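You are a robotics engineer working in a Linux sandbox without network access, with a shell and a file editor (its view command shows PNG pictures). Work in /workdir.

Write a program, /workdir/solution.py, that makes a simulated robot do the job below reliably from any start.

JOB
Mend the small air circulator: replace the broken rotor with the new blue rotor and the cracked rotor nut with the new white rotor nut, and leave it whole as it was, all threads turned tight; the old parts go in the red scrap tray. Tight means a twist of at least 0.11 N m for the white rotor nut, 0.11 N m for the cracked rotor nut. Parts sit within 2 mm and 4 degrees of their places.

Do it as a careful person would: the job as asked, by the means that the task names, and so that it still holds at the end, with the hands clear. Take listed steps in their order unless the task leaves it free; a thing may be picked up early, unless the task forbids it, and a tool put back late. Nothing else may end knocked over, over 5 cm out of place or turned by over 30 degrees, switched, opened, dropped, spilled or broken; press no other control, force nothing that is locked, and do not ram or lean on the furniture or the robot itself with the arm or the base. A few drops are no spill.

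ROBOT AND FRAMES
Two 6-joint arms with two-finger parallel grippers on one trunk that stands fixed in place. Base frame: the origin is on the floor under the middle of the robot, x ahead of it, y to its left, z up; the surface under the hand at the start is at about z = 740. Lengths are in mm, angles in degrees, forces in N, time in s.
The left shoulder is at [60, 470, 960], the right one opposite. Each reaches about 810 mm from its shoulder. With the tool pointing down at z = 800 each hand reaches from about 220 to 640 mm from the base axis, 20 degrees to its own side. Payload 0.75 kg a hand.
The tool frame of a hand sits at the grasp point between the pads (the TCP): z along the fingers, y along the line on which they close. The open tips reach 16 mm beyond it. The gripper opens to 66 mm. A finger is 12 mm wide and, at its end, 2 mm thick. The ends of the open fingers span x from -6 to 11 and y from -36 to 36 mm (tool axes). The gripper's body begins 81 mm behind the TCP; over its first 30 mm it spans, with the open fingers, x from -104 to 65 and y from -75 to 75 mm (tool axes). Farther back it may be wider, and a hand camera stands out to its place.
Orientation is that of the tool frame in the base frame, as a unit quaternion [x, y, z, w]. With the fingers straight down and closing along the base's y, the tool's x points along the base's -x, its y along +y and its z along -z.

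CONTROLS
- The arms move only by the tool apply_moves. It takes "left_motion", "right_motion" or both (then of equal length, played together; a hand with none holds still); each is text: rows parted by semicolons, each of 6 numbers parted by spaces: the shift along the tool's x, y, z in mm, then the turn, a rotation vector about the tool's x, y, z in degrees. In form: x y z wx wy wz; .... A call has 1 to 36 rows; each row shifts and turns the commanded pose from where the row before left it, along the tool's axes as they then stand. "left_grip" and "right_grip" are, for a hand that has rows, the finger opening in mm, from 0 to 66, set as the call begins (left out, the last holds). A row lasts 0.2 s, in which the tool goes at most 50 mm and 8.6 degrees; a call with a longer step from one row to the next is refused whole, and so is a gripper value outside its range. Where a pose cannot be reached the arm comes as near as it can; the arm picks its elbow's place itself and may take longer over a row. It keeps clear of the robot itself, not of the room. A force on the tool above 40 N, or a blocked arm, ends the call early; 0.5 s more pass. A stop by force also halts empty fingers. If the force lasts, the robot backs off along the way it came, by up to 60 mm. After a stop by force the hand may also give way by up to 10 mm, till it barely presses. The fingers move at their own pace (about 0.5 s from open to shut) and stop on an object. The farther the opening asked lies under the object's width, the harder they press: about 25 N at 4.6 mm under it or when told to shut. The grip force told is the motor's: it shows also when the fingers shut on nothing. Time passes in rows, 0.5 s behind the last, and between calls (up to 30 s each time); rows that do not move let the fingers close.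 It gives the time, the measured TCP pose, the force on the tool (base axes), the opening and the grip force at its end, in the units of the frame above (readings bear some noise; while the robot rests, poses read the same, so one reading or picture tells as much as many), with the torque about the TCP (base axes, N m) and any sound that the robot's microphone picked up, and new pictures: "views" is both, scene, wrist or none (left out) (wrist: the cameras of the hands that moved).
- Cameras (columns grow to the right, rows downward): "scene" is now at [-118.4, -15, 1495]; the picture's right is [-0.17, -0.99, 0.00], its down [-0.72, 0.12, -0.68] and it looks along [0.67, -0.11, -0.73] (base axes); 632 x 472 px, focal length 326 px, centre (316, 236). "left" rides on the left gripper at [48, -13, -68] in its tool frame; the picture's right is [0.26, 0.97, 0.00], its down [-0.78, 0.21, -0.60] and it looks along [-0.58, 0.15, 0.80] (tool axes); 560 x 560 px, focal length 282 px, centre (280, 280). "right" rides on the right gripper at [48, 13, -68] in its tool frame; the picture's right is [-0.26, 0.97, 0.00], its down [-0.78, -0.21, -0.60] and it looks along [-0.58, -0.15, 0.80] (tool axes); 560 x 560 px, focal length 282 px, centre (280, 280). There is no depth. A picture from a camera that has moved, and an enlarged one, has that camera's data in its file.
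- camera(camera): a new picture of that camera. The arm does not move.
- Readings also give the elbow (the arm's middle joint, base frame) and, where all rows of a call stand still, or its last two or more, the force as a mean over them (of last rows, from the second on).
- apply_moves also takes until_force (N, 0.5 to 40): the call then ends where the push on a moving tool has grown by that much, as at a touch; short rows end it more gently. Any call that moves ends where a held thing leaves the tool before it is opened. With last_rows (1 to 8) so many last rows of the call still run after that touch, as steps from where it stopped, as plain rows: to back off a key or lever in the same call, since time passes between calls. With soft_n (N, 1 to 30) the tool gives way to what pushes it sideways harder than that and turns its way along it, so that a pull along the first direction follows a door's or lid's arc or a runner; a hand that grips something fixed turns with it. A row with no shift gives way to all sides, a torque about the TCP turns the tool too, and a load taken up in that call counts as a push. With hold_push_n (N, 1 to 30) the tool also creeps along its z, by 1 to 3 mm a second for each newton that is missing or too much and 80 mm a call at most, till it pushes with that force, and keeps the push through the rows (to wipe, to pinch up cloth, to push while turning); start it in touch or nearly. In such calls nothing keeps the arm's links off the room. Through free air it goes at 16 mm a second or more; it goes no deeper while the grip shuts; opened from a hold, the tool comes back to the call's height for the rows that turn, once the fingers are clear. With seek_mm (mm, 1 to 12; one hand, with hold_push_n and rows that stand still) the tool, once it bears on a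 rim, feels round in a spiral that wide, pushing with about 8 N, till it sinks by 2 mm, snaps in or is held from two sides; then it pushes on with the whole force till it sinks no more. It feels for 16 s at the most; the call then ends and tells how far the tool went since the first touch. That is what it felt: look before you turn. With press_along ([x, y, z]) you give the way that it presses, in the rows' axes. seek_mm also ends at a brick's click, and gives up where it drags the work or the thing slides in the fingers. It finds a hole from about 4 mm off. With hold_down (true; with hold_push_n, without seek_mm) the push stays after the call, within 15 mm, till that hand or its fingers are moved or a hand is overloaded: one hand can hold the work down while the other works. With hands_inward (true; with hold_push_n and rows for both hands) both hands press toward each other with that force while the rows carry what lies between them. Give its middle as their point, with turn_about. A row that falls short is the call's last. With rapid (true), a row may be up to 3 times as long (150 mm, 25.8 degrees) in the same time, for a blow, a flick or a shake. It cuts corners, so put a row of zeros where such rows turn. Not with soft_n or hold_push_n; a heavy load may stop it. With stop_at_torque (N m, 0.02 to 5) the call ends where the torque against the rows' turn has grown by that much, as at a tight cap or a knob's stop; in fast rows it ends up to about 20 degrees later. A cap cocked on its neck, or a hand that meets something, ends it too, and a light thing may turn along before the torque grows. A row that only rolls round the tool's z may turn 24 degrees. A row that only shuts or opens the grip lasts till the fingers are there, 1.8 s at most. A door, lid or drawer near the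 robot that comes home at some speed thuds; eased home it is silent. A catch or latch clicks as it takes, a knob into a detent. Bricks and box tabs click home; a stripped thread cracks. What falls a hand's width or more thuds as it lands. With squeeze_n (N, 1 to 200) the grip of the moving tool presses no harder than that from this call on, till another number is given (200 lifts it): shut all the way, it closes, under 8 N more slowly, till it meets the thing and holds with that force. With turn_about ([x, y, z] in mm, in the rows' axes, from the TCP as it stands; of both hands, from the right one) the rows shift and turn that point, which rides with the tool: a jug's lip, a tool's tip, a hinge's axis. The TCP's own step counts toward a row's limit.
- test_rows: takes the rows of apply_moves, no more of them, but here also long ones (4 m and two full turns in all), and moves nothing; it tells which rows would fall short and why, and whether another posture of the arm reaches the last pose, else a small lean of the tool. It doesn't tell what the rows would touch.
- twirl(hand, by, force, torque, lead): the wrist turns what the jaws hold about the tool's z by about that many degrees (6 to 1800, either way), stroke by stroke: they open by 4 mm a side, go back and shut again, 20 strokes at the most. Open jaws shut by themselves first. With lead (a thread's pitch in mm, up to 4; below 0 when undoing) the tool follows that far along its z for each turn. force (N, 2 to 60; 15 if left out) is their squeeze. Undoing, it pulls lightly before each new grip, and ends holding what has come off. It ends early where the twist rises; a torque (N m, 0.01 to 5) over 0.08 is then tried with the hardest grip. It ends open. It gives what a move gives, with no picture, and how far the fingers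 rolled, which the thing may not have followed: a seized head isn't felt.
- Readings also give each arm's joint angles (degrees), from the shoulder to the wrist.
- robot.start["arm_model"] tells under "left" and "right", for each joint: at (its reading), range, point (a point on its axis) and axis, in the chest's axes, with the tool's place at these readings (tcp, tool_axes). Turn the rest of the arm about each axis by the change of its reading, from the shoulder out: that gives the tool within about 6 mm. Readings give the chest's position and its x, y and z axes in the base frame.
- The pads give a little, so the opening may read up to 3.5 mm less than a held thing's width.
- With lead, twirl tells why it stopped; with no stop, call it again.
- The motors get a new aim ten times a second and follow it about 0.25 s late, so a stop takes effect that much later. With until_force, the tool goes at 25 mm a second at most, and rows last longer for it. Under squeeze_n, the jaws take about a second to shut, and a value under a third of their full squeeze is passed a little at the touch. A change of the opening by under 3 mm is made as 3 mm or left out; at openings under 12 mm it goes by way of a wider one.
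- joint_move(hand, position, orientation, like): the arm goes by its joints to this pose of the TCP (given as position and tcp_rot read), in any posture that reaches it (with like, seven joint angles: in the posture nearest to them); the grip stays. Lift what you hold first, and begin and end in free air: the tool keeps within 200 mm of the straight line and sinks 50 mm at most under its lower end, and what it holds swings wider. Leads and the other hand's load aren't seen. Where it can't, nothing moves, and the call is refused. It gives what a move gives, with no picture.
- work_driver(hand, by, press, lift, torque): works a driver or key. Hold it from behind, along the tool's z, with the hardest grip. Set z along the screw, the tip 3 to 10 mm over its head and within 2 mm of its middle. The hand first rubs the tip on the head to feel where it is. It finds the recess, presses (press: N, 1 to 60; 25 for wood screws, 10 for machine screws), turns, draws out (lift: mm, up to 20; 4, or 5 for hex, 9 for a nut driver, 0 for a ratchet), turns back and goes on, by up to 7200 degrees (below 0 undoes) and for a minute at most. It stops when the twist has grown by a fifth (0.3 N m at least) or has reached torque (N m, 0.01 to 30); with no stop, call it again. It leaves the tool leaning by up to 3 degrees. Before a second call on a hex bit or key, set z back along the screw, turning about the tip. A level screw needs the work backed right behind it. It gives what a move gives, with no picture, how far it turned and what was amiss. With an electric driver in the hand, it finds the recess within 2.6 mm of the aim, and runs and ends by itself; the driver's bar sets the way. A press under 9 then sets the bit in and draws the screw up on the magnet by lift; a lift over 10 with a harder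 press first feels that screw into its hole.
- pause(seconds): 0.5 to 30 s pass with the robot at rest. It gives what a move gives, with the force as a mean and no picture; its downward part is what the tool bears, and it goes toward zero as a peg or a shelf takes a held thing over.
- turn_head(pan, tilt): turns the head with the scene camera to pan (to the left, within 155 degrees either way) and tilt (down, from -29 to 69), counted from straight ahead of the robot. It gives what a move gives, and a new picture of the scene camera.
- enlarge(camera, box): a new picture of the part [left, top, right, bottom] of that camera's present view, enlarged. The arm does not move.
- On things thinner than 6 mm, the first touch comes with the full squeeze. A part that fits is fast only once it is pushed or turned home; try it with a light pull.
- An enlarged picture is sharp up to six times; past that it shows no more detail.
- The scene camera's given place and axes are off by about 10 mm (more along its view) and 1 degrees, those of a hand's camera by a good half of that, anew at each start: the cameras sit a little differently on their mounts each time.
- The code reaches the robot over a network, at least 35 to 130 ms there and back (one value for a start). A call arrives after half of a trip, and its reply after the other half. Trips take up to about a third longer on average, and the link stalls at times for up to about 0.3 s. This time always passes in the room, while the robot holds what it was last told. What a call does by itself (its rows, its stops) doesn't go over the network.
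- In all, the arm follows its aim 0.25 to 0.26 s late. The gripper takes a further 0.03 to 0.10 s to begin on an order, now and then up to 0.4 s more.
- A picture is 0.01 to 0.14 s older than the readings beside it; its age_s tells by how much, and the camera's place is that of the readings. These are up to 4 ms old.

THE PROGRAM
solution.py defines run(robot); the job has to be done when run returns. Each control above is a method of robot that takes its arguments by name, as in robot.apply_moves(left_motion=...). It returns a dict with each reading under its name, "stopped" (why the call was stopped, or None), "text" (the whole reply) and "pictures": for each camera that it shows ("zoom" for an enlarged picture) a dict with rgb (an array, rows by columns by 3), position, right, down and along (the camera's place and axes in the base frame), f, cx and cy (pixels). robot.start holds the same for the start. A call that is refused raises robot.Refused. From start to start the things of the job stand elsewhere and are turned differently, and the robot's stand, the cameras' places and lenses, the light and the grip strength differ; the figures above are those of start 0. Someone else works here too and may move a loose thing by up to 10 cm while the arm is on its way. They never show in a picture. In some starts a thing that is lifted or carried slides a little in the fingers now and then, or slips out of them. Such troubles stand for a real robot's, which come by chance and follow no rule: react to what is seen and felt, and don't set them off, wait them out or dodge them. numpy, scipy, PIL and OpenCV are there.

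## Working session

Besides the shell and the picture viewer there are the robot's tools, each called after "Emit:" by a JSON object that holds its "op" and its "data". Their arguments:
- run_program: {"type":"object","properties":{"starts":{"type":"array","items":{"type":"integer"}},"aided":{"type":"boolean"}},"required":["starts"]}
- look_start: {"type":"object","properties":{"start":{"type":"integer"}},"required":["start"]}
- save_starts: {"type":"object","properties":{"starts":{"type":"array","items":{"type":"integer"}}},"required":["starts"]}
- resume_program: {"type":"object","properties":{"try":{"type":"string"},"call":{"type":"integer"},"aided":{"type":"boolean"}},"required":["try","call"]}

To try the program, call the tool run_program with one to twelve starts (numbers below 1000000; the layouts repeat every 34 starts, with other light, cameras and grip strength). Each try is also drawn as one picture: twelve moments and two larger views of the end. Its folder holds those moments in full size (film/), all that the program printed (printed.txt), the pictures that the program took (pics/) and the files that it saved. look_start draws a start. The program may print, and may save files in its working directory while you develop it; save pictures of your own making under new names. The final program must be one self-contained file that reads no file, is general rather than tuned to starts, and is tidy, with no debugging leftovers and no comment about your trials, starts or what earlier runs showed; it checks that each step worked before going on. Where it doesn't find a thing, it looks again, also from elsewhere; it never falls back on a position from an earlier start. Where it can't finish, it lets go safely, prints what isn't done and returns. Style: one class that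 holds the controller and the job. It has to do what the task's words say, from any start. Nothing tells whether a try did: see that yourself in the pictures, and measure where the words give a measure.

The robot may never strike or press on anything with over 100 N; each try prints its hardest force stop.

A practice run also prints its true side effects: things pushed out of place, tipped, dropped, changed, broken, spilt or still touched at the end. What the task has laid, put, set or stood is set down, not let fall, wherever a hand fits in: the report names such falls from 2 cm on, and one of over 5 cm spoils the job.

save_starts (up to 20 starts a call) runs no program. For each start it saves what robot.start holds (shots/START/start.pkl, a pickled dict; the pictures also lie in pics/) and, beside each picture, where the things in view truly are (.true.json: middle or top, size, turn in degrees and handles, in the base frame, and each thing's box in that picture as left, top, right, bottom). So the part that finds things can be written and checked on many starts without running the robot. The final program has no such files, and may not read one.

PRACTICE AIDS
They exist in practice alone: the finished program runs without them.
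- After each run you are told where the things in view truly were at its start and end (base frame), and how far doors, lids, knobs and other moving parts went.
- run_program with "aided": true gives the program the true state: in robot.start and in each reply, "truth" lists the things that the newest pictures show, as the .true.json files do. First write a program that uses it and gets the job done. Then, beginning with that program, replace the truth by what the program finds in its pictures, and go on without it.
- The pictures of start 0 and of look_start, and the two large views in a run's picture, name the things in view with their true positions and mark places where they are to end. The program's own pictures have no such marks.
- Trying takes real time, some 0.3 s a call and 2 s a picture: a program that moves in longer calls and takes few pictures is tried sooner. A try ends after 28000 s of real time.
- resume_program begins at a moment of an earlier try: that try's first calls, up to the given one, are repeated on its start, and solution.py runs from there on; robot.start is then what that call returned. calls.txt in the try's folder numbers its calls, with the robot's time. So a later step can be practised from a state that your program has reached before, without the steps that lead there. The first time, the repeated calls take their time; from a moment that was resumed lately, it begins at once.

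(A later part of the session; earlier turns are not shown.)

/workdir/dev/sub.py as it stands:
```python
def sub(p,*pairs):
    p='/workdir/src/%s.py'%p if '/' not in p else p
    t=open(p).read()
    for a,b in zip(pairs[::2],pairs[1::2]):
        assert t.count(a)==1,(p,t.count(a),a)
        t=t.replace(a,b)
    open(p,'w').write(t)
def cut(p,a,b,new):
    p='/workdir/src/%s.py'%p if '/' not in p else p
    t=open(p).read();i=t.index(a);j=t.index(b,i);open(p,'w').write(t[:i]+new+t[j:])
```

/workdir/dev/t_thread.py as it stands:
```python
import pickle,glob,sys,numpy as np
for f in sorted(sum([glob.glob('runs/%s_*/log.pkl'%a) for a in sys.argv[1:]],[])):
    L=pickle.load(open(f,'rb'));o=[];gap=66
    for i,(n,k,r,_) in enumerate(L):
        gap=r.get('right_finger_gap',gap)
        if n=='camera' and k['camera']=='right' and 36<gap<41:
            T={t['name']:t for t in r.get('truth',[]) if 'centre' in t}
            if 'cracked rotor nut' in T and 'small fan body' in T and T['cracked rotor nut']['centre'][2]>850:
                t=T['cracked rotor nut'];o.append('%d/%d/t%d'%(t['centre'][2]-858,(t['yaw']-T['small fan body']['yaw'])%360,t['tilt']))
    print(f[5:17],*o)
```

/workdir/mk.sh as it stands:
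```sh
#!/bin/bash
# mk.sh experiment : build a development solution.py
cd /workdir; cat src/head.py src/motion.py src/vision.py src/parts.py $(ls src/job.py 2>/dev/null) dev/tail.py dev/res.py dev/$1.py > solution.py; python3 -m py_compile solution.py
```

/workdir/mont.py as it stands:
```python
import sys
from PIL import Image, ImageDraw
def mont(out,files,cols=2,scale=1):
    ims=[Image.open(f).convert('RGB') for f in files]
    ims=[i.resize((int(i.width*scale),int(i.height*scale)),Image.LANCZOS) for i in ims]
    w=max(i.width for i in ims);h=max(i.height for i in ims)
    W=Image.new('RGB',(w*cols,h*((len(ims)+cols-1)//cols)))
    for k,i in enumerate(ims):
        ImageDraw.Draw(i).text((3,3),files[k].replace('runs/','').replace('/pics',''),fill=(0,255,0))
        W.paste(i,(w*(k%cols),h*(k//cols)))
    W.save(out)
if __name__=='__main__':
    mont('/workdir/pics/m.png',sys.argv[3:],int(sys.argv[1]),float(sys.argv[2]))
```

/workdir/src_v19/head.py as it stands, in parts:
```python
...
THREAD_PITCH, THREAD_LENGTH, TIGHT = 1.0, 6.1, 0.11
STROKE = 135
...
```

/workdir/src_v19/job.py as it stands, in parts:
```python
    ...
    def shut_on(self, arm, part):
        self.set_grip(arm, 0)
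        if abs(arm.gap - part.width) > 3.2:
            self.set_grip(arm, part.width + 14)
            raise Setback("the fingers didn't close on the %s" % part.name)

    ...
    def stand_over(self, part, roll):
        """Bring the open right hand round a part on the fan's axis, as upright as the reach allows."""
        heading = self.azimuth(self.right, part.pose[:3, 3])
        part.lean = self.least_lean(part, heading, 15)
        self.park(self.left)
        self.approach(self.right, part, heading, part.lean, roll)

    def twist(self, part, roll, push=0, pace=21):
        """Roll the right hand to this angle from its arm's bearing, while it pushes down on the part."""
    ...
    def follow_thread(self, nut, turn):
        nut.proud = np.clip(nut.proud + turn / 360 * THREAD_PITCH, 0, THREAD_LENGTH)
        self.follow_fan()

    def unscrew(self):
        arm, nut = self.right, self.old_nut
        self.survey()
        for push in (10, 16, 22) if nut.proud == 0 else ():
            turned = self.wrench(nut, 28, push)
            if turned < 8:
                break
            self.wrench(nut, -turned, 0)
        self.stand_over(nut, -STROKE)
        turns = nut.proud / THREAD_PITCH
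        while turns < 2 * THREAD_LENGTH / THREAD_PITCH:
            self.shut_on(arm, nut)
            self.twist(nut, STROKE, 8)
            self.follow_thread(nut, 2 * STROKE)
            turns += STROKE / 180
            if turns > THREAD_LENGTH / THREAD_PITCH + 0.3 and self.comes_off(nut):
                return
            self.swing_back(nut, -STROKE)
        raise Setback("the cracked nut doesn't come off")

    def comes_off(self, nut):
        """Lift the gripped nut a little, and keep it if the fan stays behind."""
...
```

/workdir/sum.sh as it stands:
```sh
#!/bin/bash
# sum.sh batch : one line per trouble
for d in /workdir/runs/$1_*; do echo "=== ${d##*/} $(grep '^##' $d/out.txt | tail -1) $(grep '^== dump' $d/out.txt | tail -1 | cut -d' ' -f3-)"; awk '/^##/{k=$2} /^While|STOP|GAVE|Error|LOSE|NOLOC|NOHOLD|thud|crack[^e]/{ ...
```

```bash
cd /workdir && for r in runs/117_*; do echo $r; grep "TEST\|Trace\|Error\|Setb" $r/out.txt | sed 's/.*TEST//' | cut -c1-120; done
```

```text
runs/117_start407
 1648 4.58 hold True dz 2.1 [-1, -4, 106] y210 t2 [-1, -2, -2] y-3 t2
 1918 5.33 hold True dz 1.4 [-1, -2, 107] y119 t1 [-1, -1, -2] y-3 t1
 1963 5.45 hold True dz 0.4 [-1, 0, 106] y164 t0 [-1, 0, 0] y-2 t0
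 2008 5.58 hold True dz 0.7 [-2, -1, 106] y209 t0 [-1, 0, -1] y-3 t1
 2053 5.70 hold True dz 0.0 [-1, 0, 106] y252 t0 [-1, 0, 0] y-3 t0
 2098 5.83 hold True dz 0.2 [-2, -1, 106] y-63 t1 [-1, -1, -1] y-3 t0
 2143 5.95 hold True dz 1.4 [-3, -3, 107] y-16 t2 [-2, -2, -2] y-3 t1
 2188 6.08 hold False dz 7.1 [-2, -3, 114] y30 t2 [-1, -2, 0] y-4 t0
 comes_off True
runs/117_start434
 1648 4.58 hold True dz 1.4 [-3, -6, 106] y206 t1 [-2, -5, -2] y-3 t1
 1918 5.33 hold True dz 1.1 [-2, -6, 106] y116 t1 [-1, -5, -1] y-3 t1
 1963 5.45 hold True dz 0.1 [-1, -4, 106] y160 t0 [-1, -4, 0] y-3 t0
 2008 5.58 hold True dz 0.1 [-2, -4, 106] y205 t0 [-2, -4, 0] y-3 t0
 2053 5.70 hold True dz 0.0 [-3, -6, 106] y249 t0 [-2, -6, 0] y-5 t0
 2098 5.83 hold True dz 0.6 [-3, -7, 106] y-67 t1 [-3, -7, -1] y-6 t1
 2143 5.95 hold False dz 5.1 [-2, -8, 111] y-22 t2 [0, -6, 0] y-7 t2
 comes_off False
 2188 6.08 hold False dz 5.4 [-2, -10, 114] y23 t4 [0, -7, 0] y-7 t0
 comes_off True
runs/117_start438
 1648 4.58 hold True dz 0.9 [-1, -1, 105] y190 t1 [-1, -1, -1] y-1 t1
 1918 5.33 hold True dz -0.0 [-1, -1, 106] y101 t1 [-1, -1, 0] y-1 t0
 1963 5.45 hold True dz 0.1 [-1, -1, 106] y146 t0 [-1, -1, 0] y-1 t0
 2008 5.58 hold True dz -0.1 [-1, -1, 106] y190 t0 [0, -1, 0] y-1 t0
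 2053 5.70 hold True dz 0.2 [-1, -2, 106] y235 t0 [-1, -2, 0] y-1 t0
 2098 5.83 hold True dz 0.2 [-2, -3, 106] y-81 t1 [-1, -3, -1] y-2 t0
 2143 5.95 hold True dz 1.0 [-2, -4, 107] y-35 t1 [-1, -3, -1] y-3 t1
 2188 6.08 hold False dz 8.4 [2, -2, 114] y10 t3 [-1, -3, 0] y-3 t0
 comes_off True
runs/117_start441
 1648 4.58 hold True dz 0.6 [-3, 0, 105] y210 t0 [-3, 0, 0] y2 t0
 1918 5.33 hold True dz 0.1 [-3, 0, 106] y121 t0 [-3, 0, 0] y3 t0
 1963 5.45 hold True dz 1.3 [-4, -2, 106] y164 t1 [-3, -1, -1] y2 t1
 2008 5.58 hold True dz 0.3 [-3, -1, 106] y209 t0 [-3, -1, 0] y2 t0
 2053 5.70 hold True dz 0.2 [-4, -2, 106] y252 t0 [-4, -2, 0] y1 t0
 2098 5.83 hold True dz 0.2 [-3, -3, 106] y-64 t1 [-3, -3, 0] y0 t0
 2143 5.95 hold True dz 0.2 [-3, -3, 106] y-16 t0 [-3, -3, 0] y0 t0
 2188 6.08 hold False dz 3.2 [-4, -4, 109] y29 t5 [-3, -3, 0] y0 t0
 comes_off True
runs/117_start459
 1648 4.58 hold True dz 0.1 [-2, -1, 105] y190 t0 [-2, -1, 0] y-1 t0
 1918 5.33 hold True dz -0.0 [-3, -1, 106] y100 t0 [-3, -1, 0] y-1 t0
 1963 5.45 hold True dz 0.2 [-3, -2, 106] y144 t0 [-3, -2, 0] y-1 t0
 2008 5.58 hold True dz 0.3 [-4, -3, 106] y190 t0 [-4, -3, 0] y-1 t0
 2053 5.70 hold True dz 0.3 [-5, -2, 106] y234 t0 [-5, -2, 0] y-1 t0
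 2098 5.83 hold True dz 0.4 [-5, -3, 106] y-80 t0 [-5, -3, 0] y0 t0
 2143 5.95 hold True dz 0.1 [-7, -4, 106] y-36 t0 [-7, -4, 0] y0 t0
 2188 6.08 hold False dz 3.0 [-7, -4, 109] y9 t1 [-7, -4, 0] y0 t0
 comes_off True
runs/117_start462
 1648 4.58 hold True dz 0.5 [-1, 0, 105] y201 t0 [-1, 0, 0] y-4 t0
 1918 5.33 hold True dz 0.2 [-1, -3, 106] y111 t0 [-1, -3, 0] y-6 t0
 1963 5.45 hold True dz 0.3 [-2, -4, 106] y156 t0 [-2, -4, 0] y-8 t0
 2008 5.58 hold True dz 0.2 [-4, -4, 106] y201 t0 [-4, -4, 0] y-6 t0
 2053 5.70 hold True dz 0.2 [-4, -5, 106] y247 t0 [-4, -5, 0] y-5 t0
 2098 5.83 hold True dz 0.2 [-6, -7, 106] y-68 t0 [-6, -7, 0] y-4 t0
 2143 5.95 hold True dz 0.2 [-8, -9, 106] y-23 t0 [-8, -9, 0] y-3 t0
 2188 6.08 hold False dz 5.0 [-8, -9, 111] y22 t0 [-8, -9, 0] y-3 t0
 comes_off True
```

```bash
cd /workdir && grep -n -B6 -A4 "STOP" runs/117_start438/out.txt | cut -c1-170; python3 - <<'E'
exec(open('/workdir/dev/sub.py').read())
sub('job','''    def unscrew(self):
        arm, nut''','''    def unscrew(self):
        """Undo the cracked nut. Once free it would topple if let go, so the thread has to end in mid-stroke."""
        arm, nut''','''        self.stand_over(nut, -STROKE)
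        turns = nut.proud / THREAD_PITCH
        while turns < 2 * THREAD_LENGTH / THREAD_PITCH:
            self.shut_on(arm, nut)
            self.twist(nut, STROKE, 8)
            self.follow_thread(nut, 2 * STROKE)
            turns += STROKE / 180
            if turns > THREAD_LENGTH / THREAD_PITCH + 0.3 and self.comes_off(nut):
                return
''','''        first = ((THREAD_LENGTH - nut.proud) / THREAD_PITCH * 360 + 0.75 * STROKE) % (2 * STROKE)
        self.stand_over(nut, STROKE - first)
        for turn in [first] + 15 * [2 * STROKE]:
            self.shut_on(arm, nut)
            self.twist(nut, STROKE, 8)
            self.follow_thread(nut, turn)
            if nut.proud == THREAD_LENGTH and self.comes_off(nut):
                return
''')
E
./mk.sh y2
```

```text
6-## 1 taking off the guard
7-   61 approach right guard pin hd 0 lean 0 roll 0
8-   65 loc guard pin h40 s1.00 o0 [ -0.4 -92.2  93.3] y0.0 t0.1 T [0, -92, 93] y0 t0
9-   74 lower [  0.2 -93.1 114.4] to 106.0/4: 110.3/0.1 108.6/0.6 108.6/2.1 108.5/3.5 108.9/6.0 [ -0.3 -92.3]
10-  SOUND 75 pop
11-   shut 75 pt [ -0.2 -92.4 108.9] lag [ 0.   0.9  0.3  0.  -0.3  0.2] F [-5.1 -1.8  4.2] Mz -0.01 gap 14.2
12:  STOP 76 apply_moves stopped in row 3 (right hand): the force on the tool passed its limit at 40 N (the readings are from after the
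13-  SOUND 76 snap
14-  SOUND 78 pop
15-   80 creep [ -2.  -92.2 111.4] 0 err [ 0.   0.2 -1.9] Fz -2.1
16-   81 creep [ -2.  -92.2 111.4] -2 err [ 0.1 -0.  -1.7] Fz -2.5
```

Emit:
{"op": "run_program", "data": {"starts": [459,441,438,461,463,464,465,466,468,470,472,473], "aided": true}}

```text
start 459: the program ran to its end; ended at 1095 s after 700 calls; force stops 1, the hardest at 40 N; side effects: none; picture: runs/118_start459/film.png
truly, at the start (base frame, mm): blue rotor middle [570.0, -11.0, 763.0], turned -90.0 degrees; front guard middle [520.0, -185.0, 864.0], turned -90.0 degrees; white rotor nut middle [387.0, -115.0, 758.0], turned 53.0 degrees; guard pin middle [520.0, -93.0, 854.0], turned -90.0 degrees; guard pin middle [520.0, -277.0, 854.0], turned -90.0 degrees; broken rotor middle [513.0, -188.0, 835.0], turned -90.0 degrees; cracked rotor nut middle [520.0, -185.0, 858.0], turned -90.0 degrees; red scrap tray top [500.0, 169.0, 753.0], turned -90.0 degrees; red scrap tray middle [500.0, 169.0, 760.0], turned -90.0 degrees; fan parts board middle [500.0, -120.0, 750.0], turned -90.0 degrees; small fan body middle [520.0, -185.0, 804.0], turned -90.0 degrees
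truly, at the end (base frame, mm): blue rotor middle [516.0, -187.0, 835.0], turned -148.0 degrees; front guard middle [519.0, -184.0, 864.0], turned -90.0 degrees; white rotor nut middle [519.0, -185.0, 858.0], turned 98.0 degrees; guard pin middle [518.0, -93.0, 854.0], turned -99.0 degrees; guard pin middle [519.0, -277.0, 854.0], turned -101.0 degrees; broken rotor middle [524.0, 158.0, 767.0], turned -36.0 degrees; cracked rotor nut middle [425.0, 165.0, 762.0], turned -37.0 degrees; red scrap tray top [500.0, 169.0, 753.0], turned -90.0 degrees; red scrap tray middle [500.0, 169.0, 760.0], turned -90.0 degrees; small fan body middle [519.0, -185.0, 804.0], turned -90.0 degrees

start 441: the program ran to its end; ended at 1113 s after 704 calls; force stops 0; side effects: none; picture: runs/118_start441/film.png
truly, at the start (base frame, mm): blue rotor middle [520.0, 139.0, 763.0], turned -90.0 degrees; front guard middle [470.0, -35.0, 864.0], turned -90.0 degrees; white rotor nut middle [321.0, -5.0, 758.0], turned 66.0 degrees; guard pin middle [470.0, 57.0, 854.0], turned -90.0 degrees; guard pin middle [470.0, -127.0, 854.0], turned -90.0 degrees; broken rotor middle [463.0, -38.0, 835.0], turned -90.0 degrees; cracked rotor nut middle [470.0, -35.0, 858.0], turned -90.0 degrees; red scrap tray top [450.0, 319.0, 753.0], turned -90.0 degrees; small fan body middle [470.0, -35.0, 804.0], turned -90.0 degrees; fan parts board middle [450.0, 30.0, 750.0], turned -90.0 degrees; red scrap tray middle [450.0, 319.0, 760.0], turned -90.0 degrees
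truly, at the end (base frame, mm): blue rotor middle [460.0, -48.0, 835.0], turned -138.0 degrees; front guard middle [462.0, -45.0, 864.0], turned -98.0 degrees; white rotor nut middle [462.0, -46.0, 858.0], turned 92.0 degrees; guard pin middle [474.0, 46.0, 854.0], turned -157.0 degrees; guard pin middle [451.0, -137.0, 854.0], turned -86.0 degrees; broken rotor middle [477.0, 309.0, 767.0], turned -74.0 degrees; cracked rotor nut middle [373.0, 315.0, 762.0], turned -1.0 degrees; red scrap tray top [450.0, 318.0, 753.0], turned -90.0 degrees; red scrap tray middle [450.0, 318.0, 760.0], turned -90.0 degrees

start 438: the program ran to its end; ended at 1197 s after 749 calls; force stops 0; side effects: none; picture: runs/118_start438/film.png
truly, at the start (base frame, mm): blue rotor middle [568.0, -2.0, 763.0], turned -4.0 degrees; front guard middle [570.0, -185.0, 864.0], turned -90.0 degrees; white rotor nut middle [586.0, -320.0, 758.0], turned 122.0 degrees; guard pin middle [570.0, -93.0, 854.0], turned -90.0 degrees; broken rotor middle [563.0, -188.0, 835.0], turned -90.0 degrees; cracked rotor nut middle [570.0, -185.0, 858.0], turned -90.0 degrees; red scrap tray top [550.0, 169.0, 753.0], turned -90.0 degrees; small fan body middle [570.0, -185.0, 804.0], turned -90.0 degrees; fan parts board middle [550.0, -120.0, 750.0], turned -90.0 degrees; red scrap tray middle [550.0, 169.0, 760.0], turned -90.0 degrees
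truly, at the end (base frame, mm): blue rotor middle [569.0, -191.0, 835.0], turned -53.0 degrees; front guard middle [566.0, -188.0, 864.0], turned -92.0 degrees; white rotor nut middle [566.0, -188.0, 858.0], turned 74.0 degrees; guard pin middle [570.0, -96.0, 854.0], turned -131.0 degrees; guard pin middle [563.0, -280.0, 854.0], turned -5.0 degrees; broken rotor middle [575.0, 156.0, 767.0], turned -37.0 degrees; cracked rotor nut middle [474.0, 164.0, 762.0], turned -41.0 degrees; red scrap tray top [550.0, 169.0, 753.0], turned -90.0 degrees; small fan body middle [566.0, -188.0, 804.0], turned -92.0 degrees; red scrap tray middle [550.0, 169.0, 760.0], turned -90.0 degrees

start 461: the program ran to its end; ended at 1806 s after 1177 calls; force stops 0; side effects: none; picture: runs/118_start461/film.png
truly, at the start (base frame, mm): blue rotor middle [470.0, 89.0, 763.0], turned -90.0 degrees; front guard middle [420.0, -85.0, 864.0], turned -90.0 degrees; white rotor nut middle [399.0, -265.0, 758.0], turned 4.0 degrees; guard pin middle [420.0, 7.0, 854.0], turned -90.0 degrees; guard pin middle [420.0, -177.0, 854.0], turned -90.0 degrees; broken rotor middle [413.0, -88.0, 835.0], turned -90.0 degrees; cracked rotor nut middle [420.0, -85.0, 858.0], turned -90.0 degrees; red scrap tray top [400.0, 269.0, 753.0], turned -90.0 degrees; red scrap tray middle [400.0, 269.0, 760.0], turned -90.0 degrees; fan parts board middle [400.0, -20.0, 750.0], turned -90.0 degrees; small fan body middle [420.0, -85.0, 804.0], turned -90.0 degrees
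truly, at the end (base frame, mm): blue rotor middle [419.0, -90.0, 835.0], turned -103.0 degrees; front guard middle [419.0, -87.0, 864.0], turned -90.0 degrees; white rotor nut middle [419.0, -87.0, 858.0], turned 21.0 degrees; guard pin middle [419.0, 5.0, 854.0], turned -148.0 degrees; guard pin middle [420.0, -179.0, 854.0], turned -100.0 degrees; broken rotor middle [421.0, 260.0, 767.0], turned -92.0 degrees; cracked rotor nut middle [325.0, 264.0, 762.0], turned -5.0 degrees; red scrap tray top [400.0, 269.0, 753.0], turned -90.0 degrees; red scrap tray middle [400.0, 269.0, 760.0], turned -90.0 degrees; small fan body middle [419.0, -87.0, 804.0], turned -90.0 degrees

start 463: the program ran to its end; ended at 1055 s after 677 calls; force stops 0; side effects: none; picture: runs/118_start463/film.png
truly, at the start (base frame, mm): blue rotor middle [470.0, -11.0, 763.0], turned -90.0 degrees; front guard middle [420.0, -185.0, 864.0], turned -90.0 degrees; white rotor nut middle [363.0, -21.0, 758.0], turned 14.0 degrees; guard pin middle [420.0, -93.0, 854.0], turned -90.0 degrees; guard pin middle [420.0, -277.0, 854.0], turned -90.0 degrees; broken rotor middle [413.0, -188.0, 835.0], turned -90.0 degrees; cracked rotor nut middle [420.0, -185.0, 858.0], turned -90.0 degrees; red scrap tray top [400.0, 169.0, 753.0], turned -90.0 degrees; red scrap tray middle [400.0, 169.0, 760.0], turned -90.0 degrees; small fan body middle [420.0, -185.0, 804.0], turned -90.0 degrees; fan parts board middle [400.0, -120.0, 750.0], turned -90.0 degrees; small air circulator leaflet middle [696.0, -169.0, 873.0], turned -96.0 degrees
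truly, at the end (base frame, mm): blue rotor middle [420.0, -188.0, 835.0], turned -100.0 degrees; front guard middle [420.0, -184.0, 864.0], turned -90.0 degrees; guard pin middle [420.0, -93.0, 854.0], turned -86.0 degrees; guard pin middle [421.0, -277.0, 854.0], turned -76.0 degrees; broken rotor middle [426.0, 158.0, 767.0], turned -36.0 degrees; cracked rotor nut middle [325.0, 165.0, 762.0], turned -28.0 degrees; red scrap tray top [400.0, 169.0, 753.0], turned -90.0 degrees; red scrap tray middle [400.0, 169.0, 760.0], turned -90.0 degrees; small fan body middle [420.0, -185.0, 804.0], turned -90.0 degrees; fan parts board middle [400.0, -120.0, 750.0], turned -90.0 degrees

start 464: the program ran to its end; ended at 1114 s after 692 calls; force stops 0; side effects: none; picture: runs/118_start464/film.png
truly, at the start (base frame, mm): blue rotor middle [570.0, -11.0, 763.0], turned -90.0 degrees; front guard middle [520.0, -185.0, 864.0], turned -90.0 degrees; white rotor nut middle [405.0, -328.0, 758.0], turned -147.0 degrees; guard pin middle [520.0, -277.0, 854.0], turned -90.0 degrees; broken rotor middle [513.0, -188.0, 835.0], turned -90.0 degrees; cracked rotor nut middle [520.0, -185.0, 858.0], turned -90.0 degrees; red scrap tray top [500.0, 169.0, 753.0], turned -90.0 degrees; red scrap tray middle [500.0, 169.0, 760.0], turned -90.0 degrees; fan parts board middle [500.0, -120.0, 750.0], turned -90.0 degrees; small fan body middle [520.0, -185.0, 804.0], turned -90.0 degrees
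truly, at the end (base frame, mm): blue rotor middle [516.0, -188.0, 835.0], turned -146.0 degrees; front guard middle [518.0, -186.0, 864.0], turned -91.0 degrees; guard pin middle [520.0, -94.0, 854.0], turned -95.0 degrees; guard pin middle [517.0, -278.0, 854.0], turned -95.0 degrees; broken rotor middle [526.0, 157.0, 767.0], turned -41.0 degrees; cracked rotor nut middle [423.0, 166.0, 762.0], turned -41.0 degrees; red scrap tray top [500.0, 169.0, 753.0], turned -90.0 degrees; small fan body middle [518.0, -186.0, 804.0], turned -91.0 degrees; red scrap tray middle [500.0, 169.0, 760.0], turned -90.0 degrees

start 465: the program ran to its end; ended at 1028 s after 651 calls; force stops 0; side effects: none; picture: runs/118_start465/film.png
truly, at the start (base frame, mm): blue rotor middle [470.0, -11.0, 763.0], turned -90.0 degrees; front guard middle [420.0, -185.0, 864.0], turned -90.0 degrees; white rotor nut middle [396.0, -319.0, 758.0], turned -69.0 degrees; guard pin middle [420.0, -93.0, 854.0], turned -90.0 degrees; guard pin middle [420.0, -277.0, 854.0], turned -90.0 degrees; broken rotor middle [413.0, -188.0, 835.0], turned -90.0 degrees; cracked rotor nut middle [420.0, -185.0, 858.0], turned -90.0 degrees; red scrap tray top [400.0, 169.0, 753.0], turned -90.0 degrees; red scrap tray middle [400.0, 169.0, 760.0], turned -90.0 degrees; fan parts board middle [400.0, -120.0, 750.0], turned -90.0 degrees; small fan body middle [420.0, -185.0, 804.0], turned -90.0 degrees; small air circulator leaflet middle [712.0, -86.0, 873.0], turned -82.0 degrees
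truly, at the end (base frame, mm): blue rotor middle [419.0, -189.0, 835.0], turned -102.0 degrees; front guard middle [419.0, -186.0, 864.0], turned -91.0 degrees; guard pin middle [420.0, -94.0, 854.0], turned -101.0 degrees; guard pin middle [418.0, -278.0, 854.0], turned -90.0 degrees; broken rotor middle [426.0, 158.0, 767.0], turned -36.0 degrees; cracked rotor nut middle [324.0, 168.0, 762.0], turned -28.0 degrees; red scrap tray top [400.0, 169.0, 753.0], turned -90.0 degrees; small fan body middle [419.0, -186.0, 804.0], turned -91.0 degrees; red scrap tray middle [400.0, 169.0, 760.0], turned -90.0 degrees; fan parts board middle [400.0, -120.0, 750.0], turned -90.0 degrees

start 466: the program ran to its end; ended at 1111 s after 713 calls; force stops 0; side effects: none; picture: runs/118_start466/film.png
truly, at the start (base frame, mm): blue rotor middle [520.0, -11.0, 763.0], turned -90.0 degrees; front guard middle [470.0, -185.0, 864.0], turned -90.0 degrees; white rotor nut middle [440.0, -368.0, 758.0], turned 33.0 degrees; guard pin middle [470.0, -93.0, 854.0], turned -90.0 degrees; guard pin middle [470.0, -277.0, 854.0], turned -90.0 degrees; broken rotor middle [463.0, -188.0, 835.0], turned -90.0 degrees; cracked rotor nut middle [470.0, -185.0, 858.0], turned -90.0 degrees; red scrap tray top [450.0, 169.0, 753.0], turned -90.0 degrees; small fan body middle [470.0, -185.0, 804.0], turned -90.0 degrees; red scrap tray middle [450.0, 169.0, 760.0], turned -90.0 degrees; fan parts board middle [450.0, -120.0, 750.0], turned -90.0 degrees
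truly, at the end (base frame, mm): blue rotor middle [467.0, -188.0, 835.0], turned -135.0 degrees; front guard middle [469.0, -185.0, 864.0], turned -91.0 degrees; guard pin middle [471.0, -93.0, 854.0], turned -99.0 degrees; guard pin middle [467.0, -277.0, 854.0], turned -90.0 degrees; broken rotor middle [476.0, 159.0, 767.0], turned -33.0 degrees; cracked rotor nut middle [373.0, 167.0, 762.0], turned -32.0 degrees; red scrap tray top [450.0, 169.0, 753.0], turned -90.0 degrees; small fan body middle [469.0, -185.0, 804.0], turned -91.0 degrees; red scrap tray middle [450.0, 169.0, 760.0], turned -90.0 degrees

start 468: the program ran to its end; ended at 1028 s after 658 calls; force stops 0; side effects: none; picture: runs/118_start468/film.png
truly, at the start (base frame, mm): blue rotor middle [520.0, 139.0, 763.0], turned -90.0 degrees; front guard middle [470.0, -35.0, 864.0], turned -90.0 degrees; white rotor nut middle [490.0, -213.0, 758.0], turned -116.0 degrees; guard pin middle [470.0, 57.0, 854.0], turned -90.0 degrees; guard pin middle [470.0, -127.0, 854.0], turned -90.0 degrees; broken rotor middle [463.0, -38.0, 835.0], turned -90.0 degrees; cracked rotor nut middle [470.0, -35.0, 858.0], turned -90.0 degrees; red scrap tray top [450.0, 319.0, 753.0], turned -90.0 degrees; small fan body middle [470.0, -35.0, 804.0], turned -90.0 degrees; fan parts board middle [450.0, 30.0, 750.0], turned -90.0 degrees; red scrap tray middle [450.0, 319.0, 760.0], turned -90.0 degrees
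truly, at the end (base frame, mm): blue rotor middle [466.0, -48.0, 835.0], turned -140.0 degrees; front guard middle [468.0, -46.0, 864.0], turned -96.0 degrees; white rotor nut middle [468.0, -46.0, 858.0], turned -122.0 degrees; guard pin middle [477.0, 46.0, 854.0], turned -85.0 degrees; guard pin middle [459.0, -137.0, 854.0], turned -84.0 degrees; broken rotor middle [469.0, 312.0, 767.0], turned -73.0 degrees; cracked rotor nut middle [373.0, 316.0, 762.0], turned 168.0 degrees; red scrap tray top [450.0, 318.0, 753.0], turned -90.0 degrees; red scrap tray middle [450.0, 318.0, 760.0], turned -90.0 degrees

start 470: the program ran to its end; ended at 1103 s after 690 calls; force stops 0; side effects: none; picture: runs/118_start470/film.png
truly, at the start (base frame, mm): blue rotor middle [520.0, 89.0, 763.0], turned -90.0 degrees; front guard middle [470.0, -85.0, 864.0], turned -90.0 degrees; white rotor nut middle [483.0, -222.0, 758.0], turned -46.0 degrees; guard pin middle [470.0, -177.0, 854.0], turned -90.0 degrees; broken rotor middle [463.0, -88.0, 835.0], turned -90.0 degrees; cracked rotor nut middle [470.0, -85.0, 858.0], turned -90.0 degrees; red scrap tray top [450.0, 269.0, 753.0], turned -90.0 degrees; red scrap tray middle [450.0, 269.0, 760.0], turned -90.0 degrees; fan parts board middle [450.0, -20.0, 750.0], turned -90.0 degrees; small fan body middle [470.0, -85.0, 804.0], turned -90.0 degrees
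truly, at the end (base frame, mm): blue rotor middle [469.0, -83.0, 835.0], turned 90.0 degrees; front guard middle [469.0, -85.0, 864.0], turned -94.0 degrees; white rotor nut middle [469.0, -86.0, 858.0], turned -70.0 degrees; guard pin middle [475.0, 6.0, 854.0], turned -83.0 degrees; guard pin middle [463.0, -178.0, 854.0], turned -128.0 degrees; broken rotor middle [473.0, 255.0, 767.0], turned -37.0 degrees; cracked rotor nut middle [375.0, 266.0, 762.0], turned -6.0 degrees; red scrap tray top [450.0, 269.0, 753.0], turned -90.0 degrees; red scrap tray middle [450.0, 269.0, 760.0], turned -90.0 degrees

start 472: the program ran to its end; ended at 1099 s after 698 calls; force stops 0; side effects: none; picture: runs/118_start472/film.png
truly, at the start (base frame, mm): blue rotor middle [568.0, -2.0, 763.0], turned -4.0 degrees; front guard middle [570.0, -185.0, 864.0], turned -90.0 degrees; white rotor nut middle [586.0, -320.0, 758.0], turned 122.0 degrees; broken rotor middle [563.0, -188.0, 835.0], turned -90.0 degrees; red scrap tray top [550.0, 169.0, 753.0], turned -90.0 degrees; red scrap tray middle [550.0, 169.0, 760.0], turned -90.0 degrees; fan parts board middle [550.0, -120.0, 750.0], turned -90.0 degrees; small fan body middle [570.0, -185.0, 804.0], turned -90.0 degrees
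truly, at the end (base frame, mm): blue rotor middle [570.0, -190.0, 835.0], turned -54.0 degrees; front guard middle [567.0, -188.0, 864.0], turned -89.0 degrees; white rotor nut middle [568.0, -188.0, 858.0], turned 92.0 degrees; guard pin middle [566.0, -96.0, 854.0], turned -93.0 degrees; guard pin middle [569.0, -280.0, 854.0], turned -102.0 degrees; broken rotor middle [573.0, 158.0, 767.0], turned -39.0 degrees; cracked rotor nut middle [474.0, 166.0, 762.0], turned -48.0 degrees; red scrap tray top [550.0, 169.0, 753.0], turned -90.0 degrees; small fan body middle [568.0, -188.0, 804.0], turned -89.0 degrees; red scrap tray middle [550.0, 169.0, 760.0], turned -90.0 degrees

start 473: the program ran to its end; ended at 1116 s after 724 calls; force stops 0; side effects: none; picture: runs/118_start473/film.png
truly, at the start (base frame, mm): blue rotor middle [485.0, 50.0, 763.0], turned 99.0 degrees; front guard middle [520.0, -135.0, 864.0], turned -90.0 degrees; white rotor nut middle [366.0, -328.0, 758.0], turned -154.0 degrees; guard pin middle [520.0, -43.0, 854.0], turned -90.0 degrees; guard pin middle [520.0, -227.0, 854.0], turned -90.0 degrees; broken rotor middle [513.0, -138.0, 835.0], turned -90.0 degrees; cracked rotor nut middle [520.0, -135.0, 858.0], turned -90.0 degrees; red scrap tray top [500.0, 219.0, 753.0], turned -90.0 degrees; red scrap tray middle [500.0, 219.0, 760.0], turned -90.0 degrees; small fan body middle [520.0, -135.0, 804.0], turned -90.0 degrees; fan parts board middle [500.0, -70.0, 750.0], turned -90.0 degrees
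truly, at the end (base frame, mm): blue rotor middle [519.0, -141.0, 835.0], turned -41.0 degrees; front guard middle [516.0, -138.0, 864.0], turned -95.0 degrees; guard pin middle [524.0, -47.0, 854.0], turned -119.0 degrees; guard pin middle [508.0, -230.0, 854.0], turned -105.0 degrees; broken rotor middle [534.0, 219.0, 767.0], turned 80.0 degrees; cracked rotor nut middle [425.0, 216.0, 762.0], turned -23.0 degrees; red scrap tray top [500.0, 219.0, 753.0], turned -90.0 degrees; small fan body middle [516.0, -139.0, 804.0], turned -95.0 degrees; red scrap tray middle [500.0, 219.0, 760.0], turned -90.0 degrees
```

```bash
cd /workdir && ./sum.sh 118 170 8; python3 dev/t_thread.py 118 | awk '{print $1,$(NF-1),$NF}'
```

```text
=== 118_start438 ## 8 checking the work s09 call 749 t 1197.1
 [2] 278 NOLOC cracked rotor nut h1 s0.02 o0 [-190.1 198.1 -0. ] y52.1 t0.0 T [-122, 122, 0] y31 t0
 [2] While putting the cracked rotor nut in the tray: the cracked rotor nut isn't where it was seen.
=== 118_start441 ## 8 checking the work s09 call 704 t 1113.3
=== 118_start459 ## 8 checking the work s09 call 700 t 1094.7
 [1] STOP 75 apply_moves stopped in row 4 (right hand): the force on the tool passed its limit at 40 N (the readings are from after the
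 [1] 128 NOLOC guard pin h28 s0.55 o1 [-1.3 92.3 93.8] y0.4 t0.1 T [-2, 92, 94] y-3 t0
=== 118_start461 ## 8 checking the work s09 call 1177 t 1806.0
 [6] 646 NOLOC guard pin h17 s0.33 o0 [-4.1 92.2 92.9] y0.6 t0.0 T [-6, 89, 94] y11 t42
 [6] 650 NOLOC guard pin h21 s0.54 o1 [-8.2 87.2 91.6] y0.6 t2.3 T [-6, 89, 94] y11 t42
 [6] While fitting the guard: a guard pin has toppled in its lug.
 [6] 664 NOLOC guard pin h17 s0.34 o1 [-3.7 93.2 91.6] y0.6 t2.5 T [-6, 89, 94] y11 t42
 [6] 668 NOLOC guard pin h20 s0.51 o1 [-8.2 87.3 91.5] y0.6 t2.3 T [-6, 89, 94] y11 t42
 [6] 861 NOHOLD guard pin h10 s0.36 o2 d [0. 0. 0.] [0. 0. 0.] [50.5 -189.2 32. ] y120.0 t0.3 T [49, -186, 30] y117 t80
=== 118_start463 ## 8 checking the work s09 call 677 t 1054.8
=== 118_start464 ## 8 checking the work s09 call 692 t 1113.7
=== 118_start465 ## 8 checking the work s09 call 651 t 1028.3
=== 118_start466 ## 8 checking the work s09 call 713 t 1111.3
=== 118_start468 ## 8 checking the work s09 call 658 t 1028.4
=== 118_start470 ## 8 checking the work s09 call 690 t 1103.3
=== 118_start472 ## 8 checking the work s09 call 698 t 1099.2
=== 118_start473 ## 8 checking the work s09 call 724 t 1116.4
118_start438 5/326/t0 6/236/t0
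118_start441 5/346/t0 6/257/t0
118_start459 5/324/t0 6/234/t0
118_start461 5/338/t0 6/248/t0
118_start463 5/333/t0 6/242/t0
118_start464 5/321/t0 6/231/t0
118_start465 5/332/t0 6/242/t0
118_start466 5/326/t0 6/234/t0
118_start468 5/341/t0 6/251/t0
118_start470 5/340/t0 6/249/t0
118_start472 5/325/t0 6/235/t0
118_start473 5/329/t0 6/241/t0
```

```bash
cd /workdir && awk '/^## 6/{f=1} /^## 7/{f=0} f' runs/118_start461/out.txt | cut -c1-260 | grep -v "loc fan" | head -90
```

```text
## 6 fitting the guard
   534 loc guard h155 s0.96 o0 [ -19.3 -419.6   -9. ] y0.2 t0.2 T [-19, -419, -9] y0 t0
   534 loc guard h155 s0.96 o0 [ -19.3 -419.6   -9. ] y0.2 t0.2 T [-19, -419, -9] y0 t0
   534 loc guard h155 s0.96 o0 [ -19.3 -419.6   -9. ] y0.2 t0.2 T [-19, -419, -9] y0 t0
   538 approach right guard hd 4 lean 0 roll 0
   542 loc guard h166 s0.97 o1 [ -19.2 -419.6   -8.7] y0.2 t0.2 T [-19, -419, -9] y0 t0
   547 lower [ -19.3 -419.8   28. ] to 26.3/1: 27.2/3.9 27.2/4.2 [ -19.  -419.9]
   shut 548 pt [ -17.8 -419.8   27.9] lag [ 0.2  0.8  0.2  0.2 -0.1  0.1] F [-3.6  1.   6.2] Mz 0.00 gap 40.6
   555 hold guard h113 s0.91 o0 d [ 0.1 -0.3 -0.1] [-1.2 -0.   0.4] [  0.3  -2.9 125.8] y0.4 t0.2 T [0, -3, 125] y1 t0
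   581 land guard  n21 z0 12 at [ 0.8 -0.2  0.9 -0.3] end [ 0.9  0.4 -5.1 -0.3] F1 <[ 7 45] A[394   8] z[4.  2.7] T[(-4, 0), (-3, 1)]> <[ 8 48] A[394   8] z[5.8 4.4] T[(-5, 0), (-4, 0)]>
   584 hold guard h115 s0.92 o0 d [ 0.2 -0.1  0. ] [ 0.   0.  -0.1] [  0.5  -1.9 122.9] y0.0 t0.4 T [0, -2, 122] y0 t0
   603 land guard  n17 z0 13 at [ 0.2 -0.5  0.1 -0.2] end [-0.8 -0.3 -1.9 -0.1] F-1 <[14 52] A[391  18] z[1.8 2. ] T[(-2, 0), (-2, 0)]>
   606 hold guard h103 s0.82 o0 d [-0.4 -0.  -0.3] [-0.3  0.1  0.3] [  0.3  -1.1 120.5] y0.6 t0.4 T [0, -1, 121] y0 t0
   630 land guard  n21 z0 14 at [ 1.  -0.6  0.2 -0.4] end [ 0.4  0.  -4.   0.1] F-0 <[ 4 50] A[399   8] z[3.  2.8] T[(-2, 0), (0, 18)]> <[ 8 40] A[399   8] z[4.4 3.6] T[(-3, 0), (0, 19)]>
   636 lower [-0.7 -1.6 97.1] to 92.0/3: 96.6/1.1 95.5/2.1 94.1/1.1 94.0/3.3 93.7/2.5 93.8/5.3 [ 0.1 -0.6]
   644 loc guard h111 s0.63 o3 [-0.3 -1.3 93.6] y-0.0 t0.5 T [0, -1, 94] y0 t0
   645 loc guard pin h49 s0.73 o1 [ -0.2 -93.6  93.8] y0.6 t0.0 T [0, -94, 94] y-11 t0
   646 NOLOC guard pin h17 s0.33 o0 [-4.1 92.2 92.9] y0.6 t0.0 T [-6, 89, 94] y11 t42
   650 NOLOC guard pin h21 s0.54 o1 [-8.2 87.2 91.6] y0.6 t2.3 T [-6, 89, 94] y11 t42
  SETBACK 650 []
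While fitting the guard: a guard pin has toppled in its lug.
   663 loc guard pin h48 s0.74 o1 [ -0.3 -93.6  93.7] y0.6 t0.0 T [0, -94, 94] y-11 t0
   664 NOLOC guard pin h17 s0.34 o1 [-3.7 93.2 91.6] y0.6 t2.5 T [-6, 89, 94] y11 t42
   668 NOLOC guard pin h20 s0.51 o1 [-8.2 87.3 91.5] y0.6 t2.3 T [-6, 89, 94] y11 t42
   668 approach right guard hd 5 lean 0 roll 0
   679 lower [  0.1  -0.4 132.2] to 128.9/1: 130.2/0.1 130.2/0.2 129.9/1.7 [0.9 0.5]
   shut 680 pt [  1.2  -0.7 130.7] lag [ 0.4  0.8 -0.1  0.1  0.1  0.2] F [-3.9 -5.8  5.6] Mz 0.08 gap 40.6
   681 creep [-0.2 -0.8 98.9] 0 err [-0.8 -1.2 -4. ] Fz -3.4
   682 creep [-0.2 -0.8 98.9] -2 err [ 0.2 -0.1 -2.9] Fz -1.8
   683 creep [-0.2 -0.8 98.9] -4 err [1.8 1.7 2.9] Fz -2.4
   692 hold guard h87 s0.77 o0 d [ 0.2 -0.1  0.8] [0.4 0.2 0. ] [ -19.7 -420.5   21.9] y-0.9 t0.4 T [-20, -420, 22] y-1 t0
   699 loc guard h127 s0.78 o3 [ -20.9 -420.6   -9.7] y1.7 t0.4 T [-21, -420, -9] y1 t0
   699 loc guard h127 s0.78 o1 [ -20.9 -420.9   -9.6] y3.5 t0.0 T [-21, -420, -9] y1 t0
   699 loc guard h144 s0.76 o1 [ -20.9 -420.9   -9.1] y1.1 t0.2 T [-21, -420, -9] y1 t0
   search guard pin [ -28. -336.   -9.] y3.5 t0.0 T [-27, -331, -9] y11 t39 [-20, -511, -11] y-10 t13
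   715 examine guard pin s0.89 mid [ -26.7 -331.     6.9] t35 T [([-27.0, -331.0, 7.0], 39), ([-20.0, -511.0, 3.0], 13)]
   planfallen right rel -25 tool tilt 13 q [  3.  19. 130.  26.  25. -24.] room -29
   planfallen right rel -25 tool tilt 13 q [  3.  19. 130.  26.  25. -24.] room -29
   722 lower [ -29.6 -332.8   11.4] to 10.6/1: 10.7/4.1 [ -29.2 -332.5]
   shut 723 pt [ -29.2 -332.1   10.6] lag [ 0.3  0.6  0.1  0.2 -0.  -0.1] F [ 0.3 -0.4  2.1] Mz 0.09 gap 14.2
   728 loc guard h126 s0.78 o1 [ -22.6 -421.8   -9. ] y3.1 t0.2 T [-23, -421, -9] y3 t0
   732 hold guard pin h20 s1.00 o1 d [-0.  -0.7 -0. ] [ 2.1  0.2 -3.4] [ -27.6 -330.6   29.3] y-88.2 t0.9 T [-27, -328, 29] y-81 t7
   757 land guard pin  n24 z0 12 at [-1.1  1.5  0.6 -0. ] end [-0.2  1.3 -2.4 -0. ] F4
   761 loc guard h138 s0.86 o1 [ -23.5 -420.6   -8.9] y2.5 t0.2 T [-24, -420, -9] y3 t0
   765 hold guard pin h21 s1.00 o0 d [-0.1  0.3 -0.1] [ 0.1  0.  -0.2] [ -24.7 -330.    25.2] y-87.9 t0.7 T [-25, -328, 25] y-80 t8
   793 land guard pin [ 0.3 -0.3  0. ] n27 z0 12 at [-0.2  0.3  0.6 -0. ] end [ 0.1  1.  -6.7 -0. ] F11
   800 loc guard h141 s0.86 o2 [ -22.2 -413.8   -9.3] y4.3 t0.3 T [-22, -413, -9] y3 t0
   800 loc guard h141 s0.86 o1 [ -22.2 -413.8   -9.3] y4.4 t0.3 T [-22, -413, -9] y3 t0
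   800 loc guard h167 s0.90 o0 [ -22.2 -413.7   -8.8] y4.0 t0.2 T [-22, -413, -9] y3 t0
   search guard pin [ -78.5 -438.    -9. ] y4.4 t0.0 T [-79, -436, -15] y95 t82 [-16, -505, -10] y6 t5
   816 examine guard pin s0.88 mid [ -79.6 -435.9   -1.9] t82 T [([-79.0, -436.0, -2.0], 82), ([-16.0, -505.0, 4.0], 5)]
   816 approach right guard hd 8 lean 0 roll 0
   820 loc guard h134 s0.84 o0 [ -22.2 -413.6   -8.9] y3.9 t0.1 T [-22, -413, -9] y3 t0
   824 lower [ -22.4 -413.5   29.3] to 26.1/1: 27.3/2.1 27.0/6.2 [ -22.  -413.9]
   shut 825 pt [ -20.5 -413.8   27.8] lag [ 0.3  0.7  0.2 -0.1 -0.1  0. ] F [-4.1  0.  10.3] Mz -0.08 gap 40.4
   831 hold guard h88 s0.79 o1 d [-0.2  0.8  0.7] [-1.3  0.1  0.6] [  92.7 -419.4   21.4] y-0.6 t0.6 T [93, -419, 21] y0 t0
   search guard pin [ -78.5 -435.5   -9. ] y1.0 t0.0 T [-74, -435, -14] y94 t81 [90, -511, -9] y1 t2
   850 examine guard pin s0.96 mid [ -74.4 -435.5   -1.7] t82 T [([-74.0, -435.0, -2.0], 81), ([90.0, -511.0, 4.0], 2)]
   planfallen right rel -80 tool tilt 2 q [ -12.   20.  132.    5.   31. -111.] room 25
   planfallen right rel -80 tool tilt 2 q [ -12.   20.  132.    5.   31. -111.] room 25
   855 lower [ -74.  -439.4   -2.1] to -1.0/1: [ -74.  -439.4]
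   shut 856 pt [ -73.8 -439.2   -2.1] lag [-0.  -0.  -0.  -0.3  0.2  0.2] F [ 0.4 -0.2 -0.3] Mz 0.00 gap 15.6
   861 NOHOLD guard pin h10 s0.36 o2 d [0. 0. 0.] [0. 0. 0.] [  50.5 -189.2   32. ] y120.0 t0.3 T [49, -186, 30] y117 t80
   search guard pin [  46.5 -192.     0. ] y120.0 t0.0 T [47, -188, -4] y119 t81 [90, -511, -9] y1 t2
   880 examine guard pin s0.89 mid [  46.5 -188.3    8.2] t80 T [([47.0, -188.0, 7.0], 81), ([90.0, -511.0, 4.0], 2)]
   planfallen right rel -30 tool tilt 50 q [   5.   52.   81.   48.   79. -135.] room 8
   planfallen right rel -30 tool tilt 50 q [   5.   52.   81.   48.   79. -135.] room 8
   887 lower [  48.3 -191.4    9.5] to 11.2/1: [  48.3 -191.4]
   shut 888 pt [  48.3 -191.5    9.5] lag [-0.  -0.   0.1  0.2  0.1 -0. ] F [-1.  -0.2  1. ] Mz -0.04 gap 15.5
   893 loc guard h136 s0.83 o1 [  89.3 -419.5   -8.9] y0.5 t0.2 T [89, -419, -9] y0 t0
   897 hold guard pin h22 s1.00 o0 d [-0.1 -2.3 -0.1] [0.6 0.2 0.7] [  89.3 -327.    22.8] y171.2 t2.6 T [89, -326, 22] y-64 t2
   928 land guard pin  n31 z0 13 at [-1.5  0.5  1.   0. ] end [-1.4  0.5 -8.3  0. ] F3
   935 loc guard h137 s0.83 o1 [  85.  -421.5   -9.5] y1.4 t0.2 T [85, -421, -9] y3 t0
   935 loc guard h137 s0.83 o1 [  85.  -421.5   -9.5] y1.4 t0.1 T [85, -421, -9] y3 t0
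   935 loc guard h137 s0.83 o1 [  85.  -421.5   -9.4] y1.4 t0.1 T [85, -421, -9] y3 t0
   939 approach right guard hd 5 lean 0 roll 0
   943 loc guard h140 s0.82 o2 [  85.  -421.6   -8.8] y1.9 t0.4 T [85, -421, -9] y3 t0
   950 lower [  85.2 -421.5   28.1] to 26.2/1: 27.2/3.6 27.2/4.3 [  85.2 -421.6]
   shut 951 pt [  86.1 -421.7   27.9] lag [-0.   0.8  0.2  0.  -0.1 -0.1] F [-2.5 -0.3  8.9] Mz 0.02 gap 40.7
   958 hold guard h107 s0.87 o0 d [ 0.4  0.  -1. ] [-0.9 -0.2  0.3] [  0.9   0.  125.6] y1.1 t0.2 T [1, 0, 126] y1 t0
   978 land guard  n18 z0 12 at [-1.4  0.9 -0.6  0. ] end [-1.3  1.2 -1.6  0.1] F5
   981 hold guard h108 s0.89 o0 d [-0.   0.  -0.3] [ 0.1 -0.  -0. ] [ -1.4  -1.7 122.8] y0.4 t0.4 T [-1, -1, 123] y0 t0
   1010 land guard  n24 z0 11 at [-1.7 -0.6 -0.3 -0.1] end [ 0.7  0.5 -2.9  0.1] F4 <[ 3 37] A[399   9] z[2.2 2.4] T[(-2, 1), (-2, 0)]> <[ 8 24] A[399   9] z[3.  2.7] T[(-2, 2), (-2, 2)]>
   1013 hold guard h114 s0.91 o0 d [ 0.2 -0.   0.5] [ 0.   0.1 -0.1] [ -1.2  -1.  121.3] y-0.4 t0.2 T [-1, -1, 121] y0 t0
   1036 land guard  n21 z0 14 at [ 0.   0.  -0.2 -0.1] end [-0.8 -0.2 -3.1 -0.2] F0 <[14 53] A[394  13] z[3.1 3.2] T[(-3, 0), (-3, 0)]>
   1039 hold guard h99 s0.80 o0 d [-0.4  0.  -0.3] [-0.2  0.   0.3] [ -0.4  -2.9 121.2] y0.4 t0.3 T [-1, -3, 121] y0 t0
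   1065 land guard  n23 z0 13 at [-1.7 -0.4  0.7 -0.1] end [ 2.4 -0.3 -1.6  0.1] F5 <[ 9 31] A[402   7] z[2.3 1. ] T[(-1, 6), (0, 1)]>
   1068 hold guard h116 s0.91 o0 d [ 0.3 -0.1  0.5] [ 0.3  0.  -0.2] [ -0.9  -0.6 123.5] y-0.3 t0.4 T [-1, -1, 123] y0 t0
   1106 land guard  n33 z0 14 at [ 0.2 -0.5  0.5 -0.2] end [ 0.7  0.6 -4.1 -0. ] F2 <[ 5 16] A[394  12] z[4.1 2.5] T[(-4, 1), (-2, 1)]> <[ 1 22] A[394  12] z[5.1 3.1] T[(-5, 1), (-3, 1)]>
   1111 lower [-0.8 -0.9 96.9] to 92.0/3: 96.8/0.1 96.8/0.8 95.4/1.8 95.1/2.6 94.7/4.8 [-0.4 -0.8]
```

```bash
cd /workdir && for r in runs/107_* runs/111_* runs/118_*; do echo -n "$(basename $r | cut -c10-) $(grep -c 'land guard  ' $r/out.txt) $(grep 'land guard  ' $r/out.txt | grep -o 'A\[[ 0-9]*\]' | sort -u | tr -d '\n'); "; done; echo; ls runs/118_start461/pics | grep right.png | tr '\n' ' '
```

```text
400 1 A[457  81]; 401 2 A[387 323]A[390 313]; 402 1 A[397 360]; 403 2 A[371 201]A[381 206]; 404 1 A[416 383]; 405 1 A[402 289]; 406 1 A[389 173]; 407 1 A[423 325]; 408 4 A[339 147]A[344 137]A[358 206]A[358 208]; 409 1 A[371 362]; 410 1 A[369 327]; 411 2 A[386  20]A[389  16]; 424 1 A[387 126]; 425 1 A[406 304]; 426 1 A[376 288]; 427 1 A[379 305]; 428 1 A[381 335]; 429 1 A[372 223]; 430 1 A[374 307]; 431 1 A[395 344]; 432 1 A[402 348]; 433 1 A[378 209]; 434 1 A[414 315]; 435 1 A[407  23]; 438 2 A[425 110]A[434  88]; 441 1 A[410 329]; 459 1 A[355  67]; 461 8 A[391  18]A[394   8]A[394  12]A[394  13]A[399   8]A[399   9]A[402   7]; 463 2 A[370  95]A[378  92]; 464 1 A[397 168]; 465 1 A[363 311]; 466 1 A[383 243]; 468 1 A[423 210]; 470 1 A[405 184]; 472 1 A[386 355]; 473 2 A[398 217]A[404 205]; 
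000_right.png 011_right.png 015_right.png 020_right.png 1001_right.png 1005_right.png 1020_right.png 1022_right.png 1044_right.png 1046_right.png 1063_right.png 1066_right.png 1072_right.png 1076_right.png 1078_right.png 1099_right.png 1102_right.png 1104_right.png 1128_right.png 1132_right.png 1134_right.png 1160_right.png 1162_right.png 1166_right.png 1170_right.png 1185_right.png 1186_right.png 1238_right.png 1239_right.png 127_right.png 132_right.png 153_right.png 161_right.png 166_right.png 169_right.png 183_right.png 186_right.png 189_right.png 200_right.png 210_right.png 222_right.png 233_right.png 242_right.png 252_right.png 264_right.png 272_right.png 278_right.png 365_right.png 370_right.png 380_right.png 415_right.png 416_right.png 430_right.png 467_right.png 472_right.png 482_right.png 491_right.png 498_right.png 508_right.png 516_right.png 523_right.png 531_right.png 565_right.png 580_right.png 585_right.png 589_right.png 594_right.png 607_right.png 609_right.png 625_right.png 627_right.png 632_right.png 634_right.png 637_right.png 639_right.png 656_right.png 659_right.png 661_right.png 680_right.png 684_right.png 697_right.png 698_right.png 713_right.png 716_right.png 727_right.png 747_right.png 754_right.png 758_right.png 784_right.png 818_right.png 858_right.png 862_right.png 879_right.png 890_right.png 897_right.png 928_right.png 954_right.png 997_right.png 
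```

```bash
cd /workdir && p=runs/118_start461/pics; python3 mont.py 3 0.95 $p/639_right.png $p/656_right.png $p/659_right.png $p/661_right.png runs/118_start461/o_606_held_guard.jpg $(ls runs/118_start465/o_*held_guard.jpg | tail -1)
```

```text
(no output)
```

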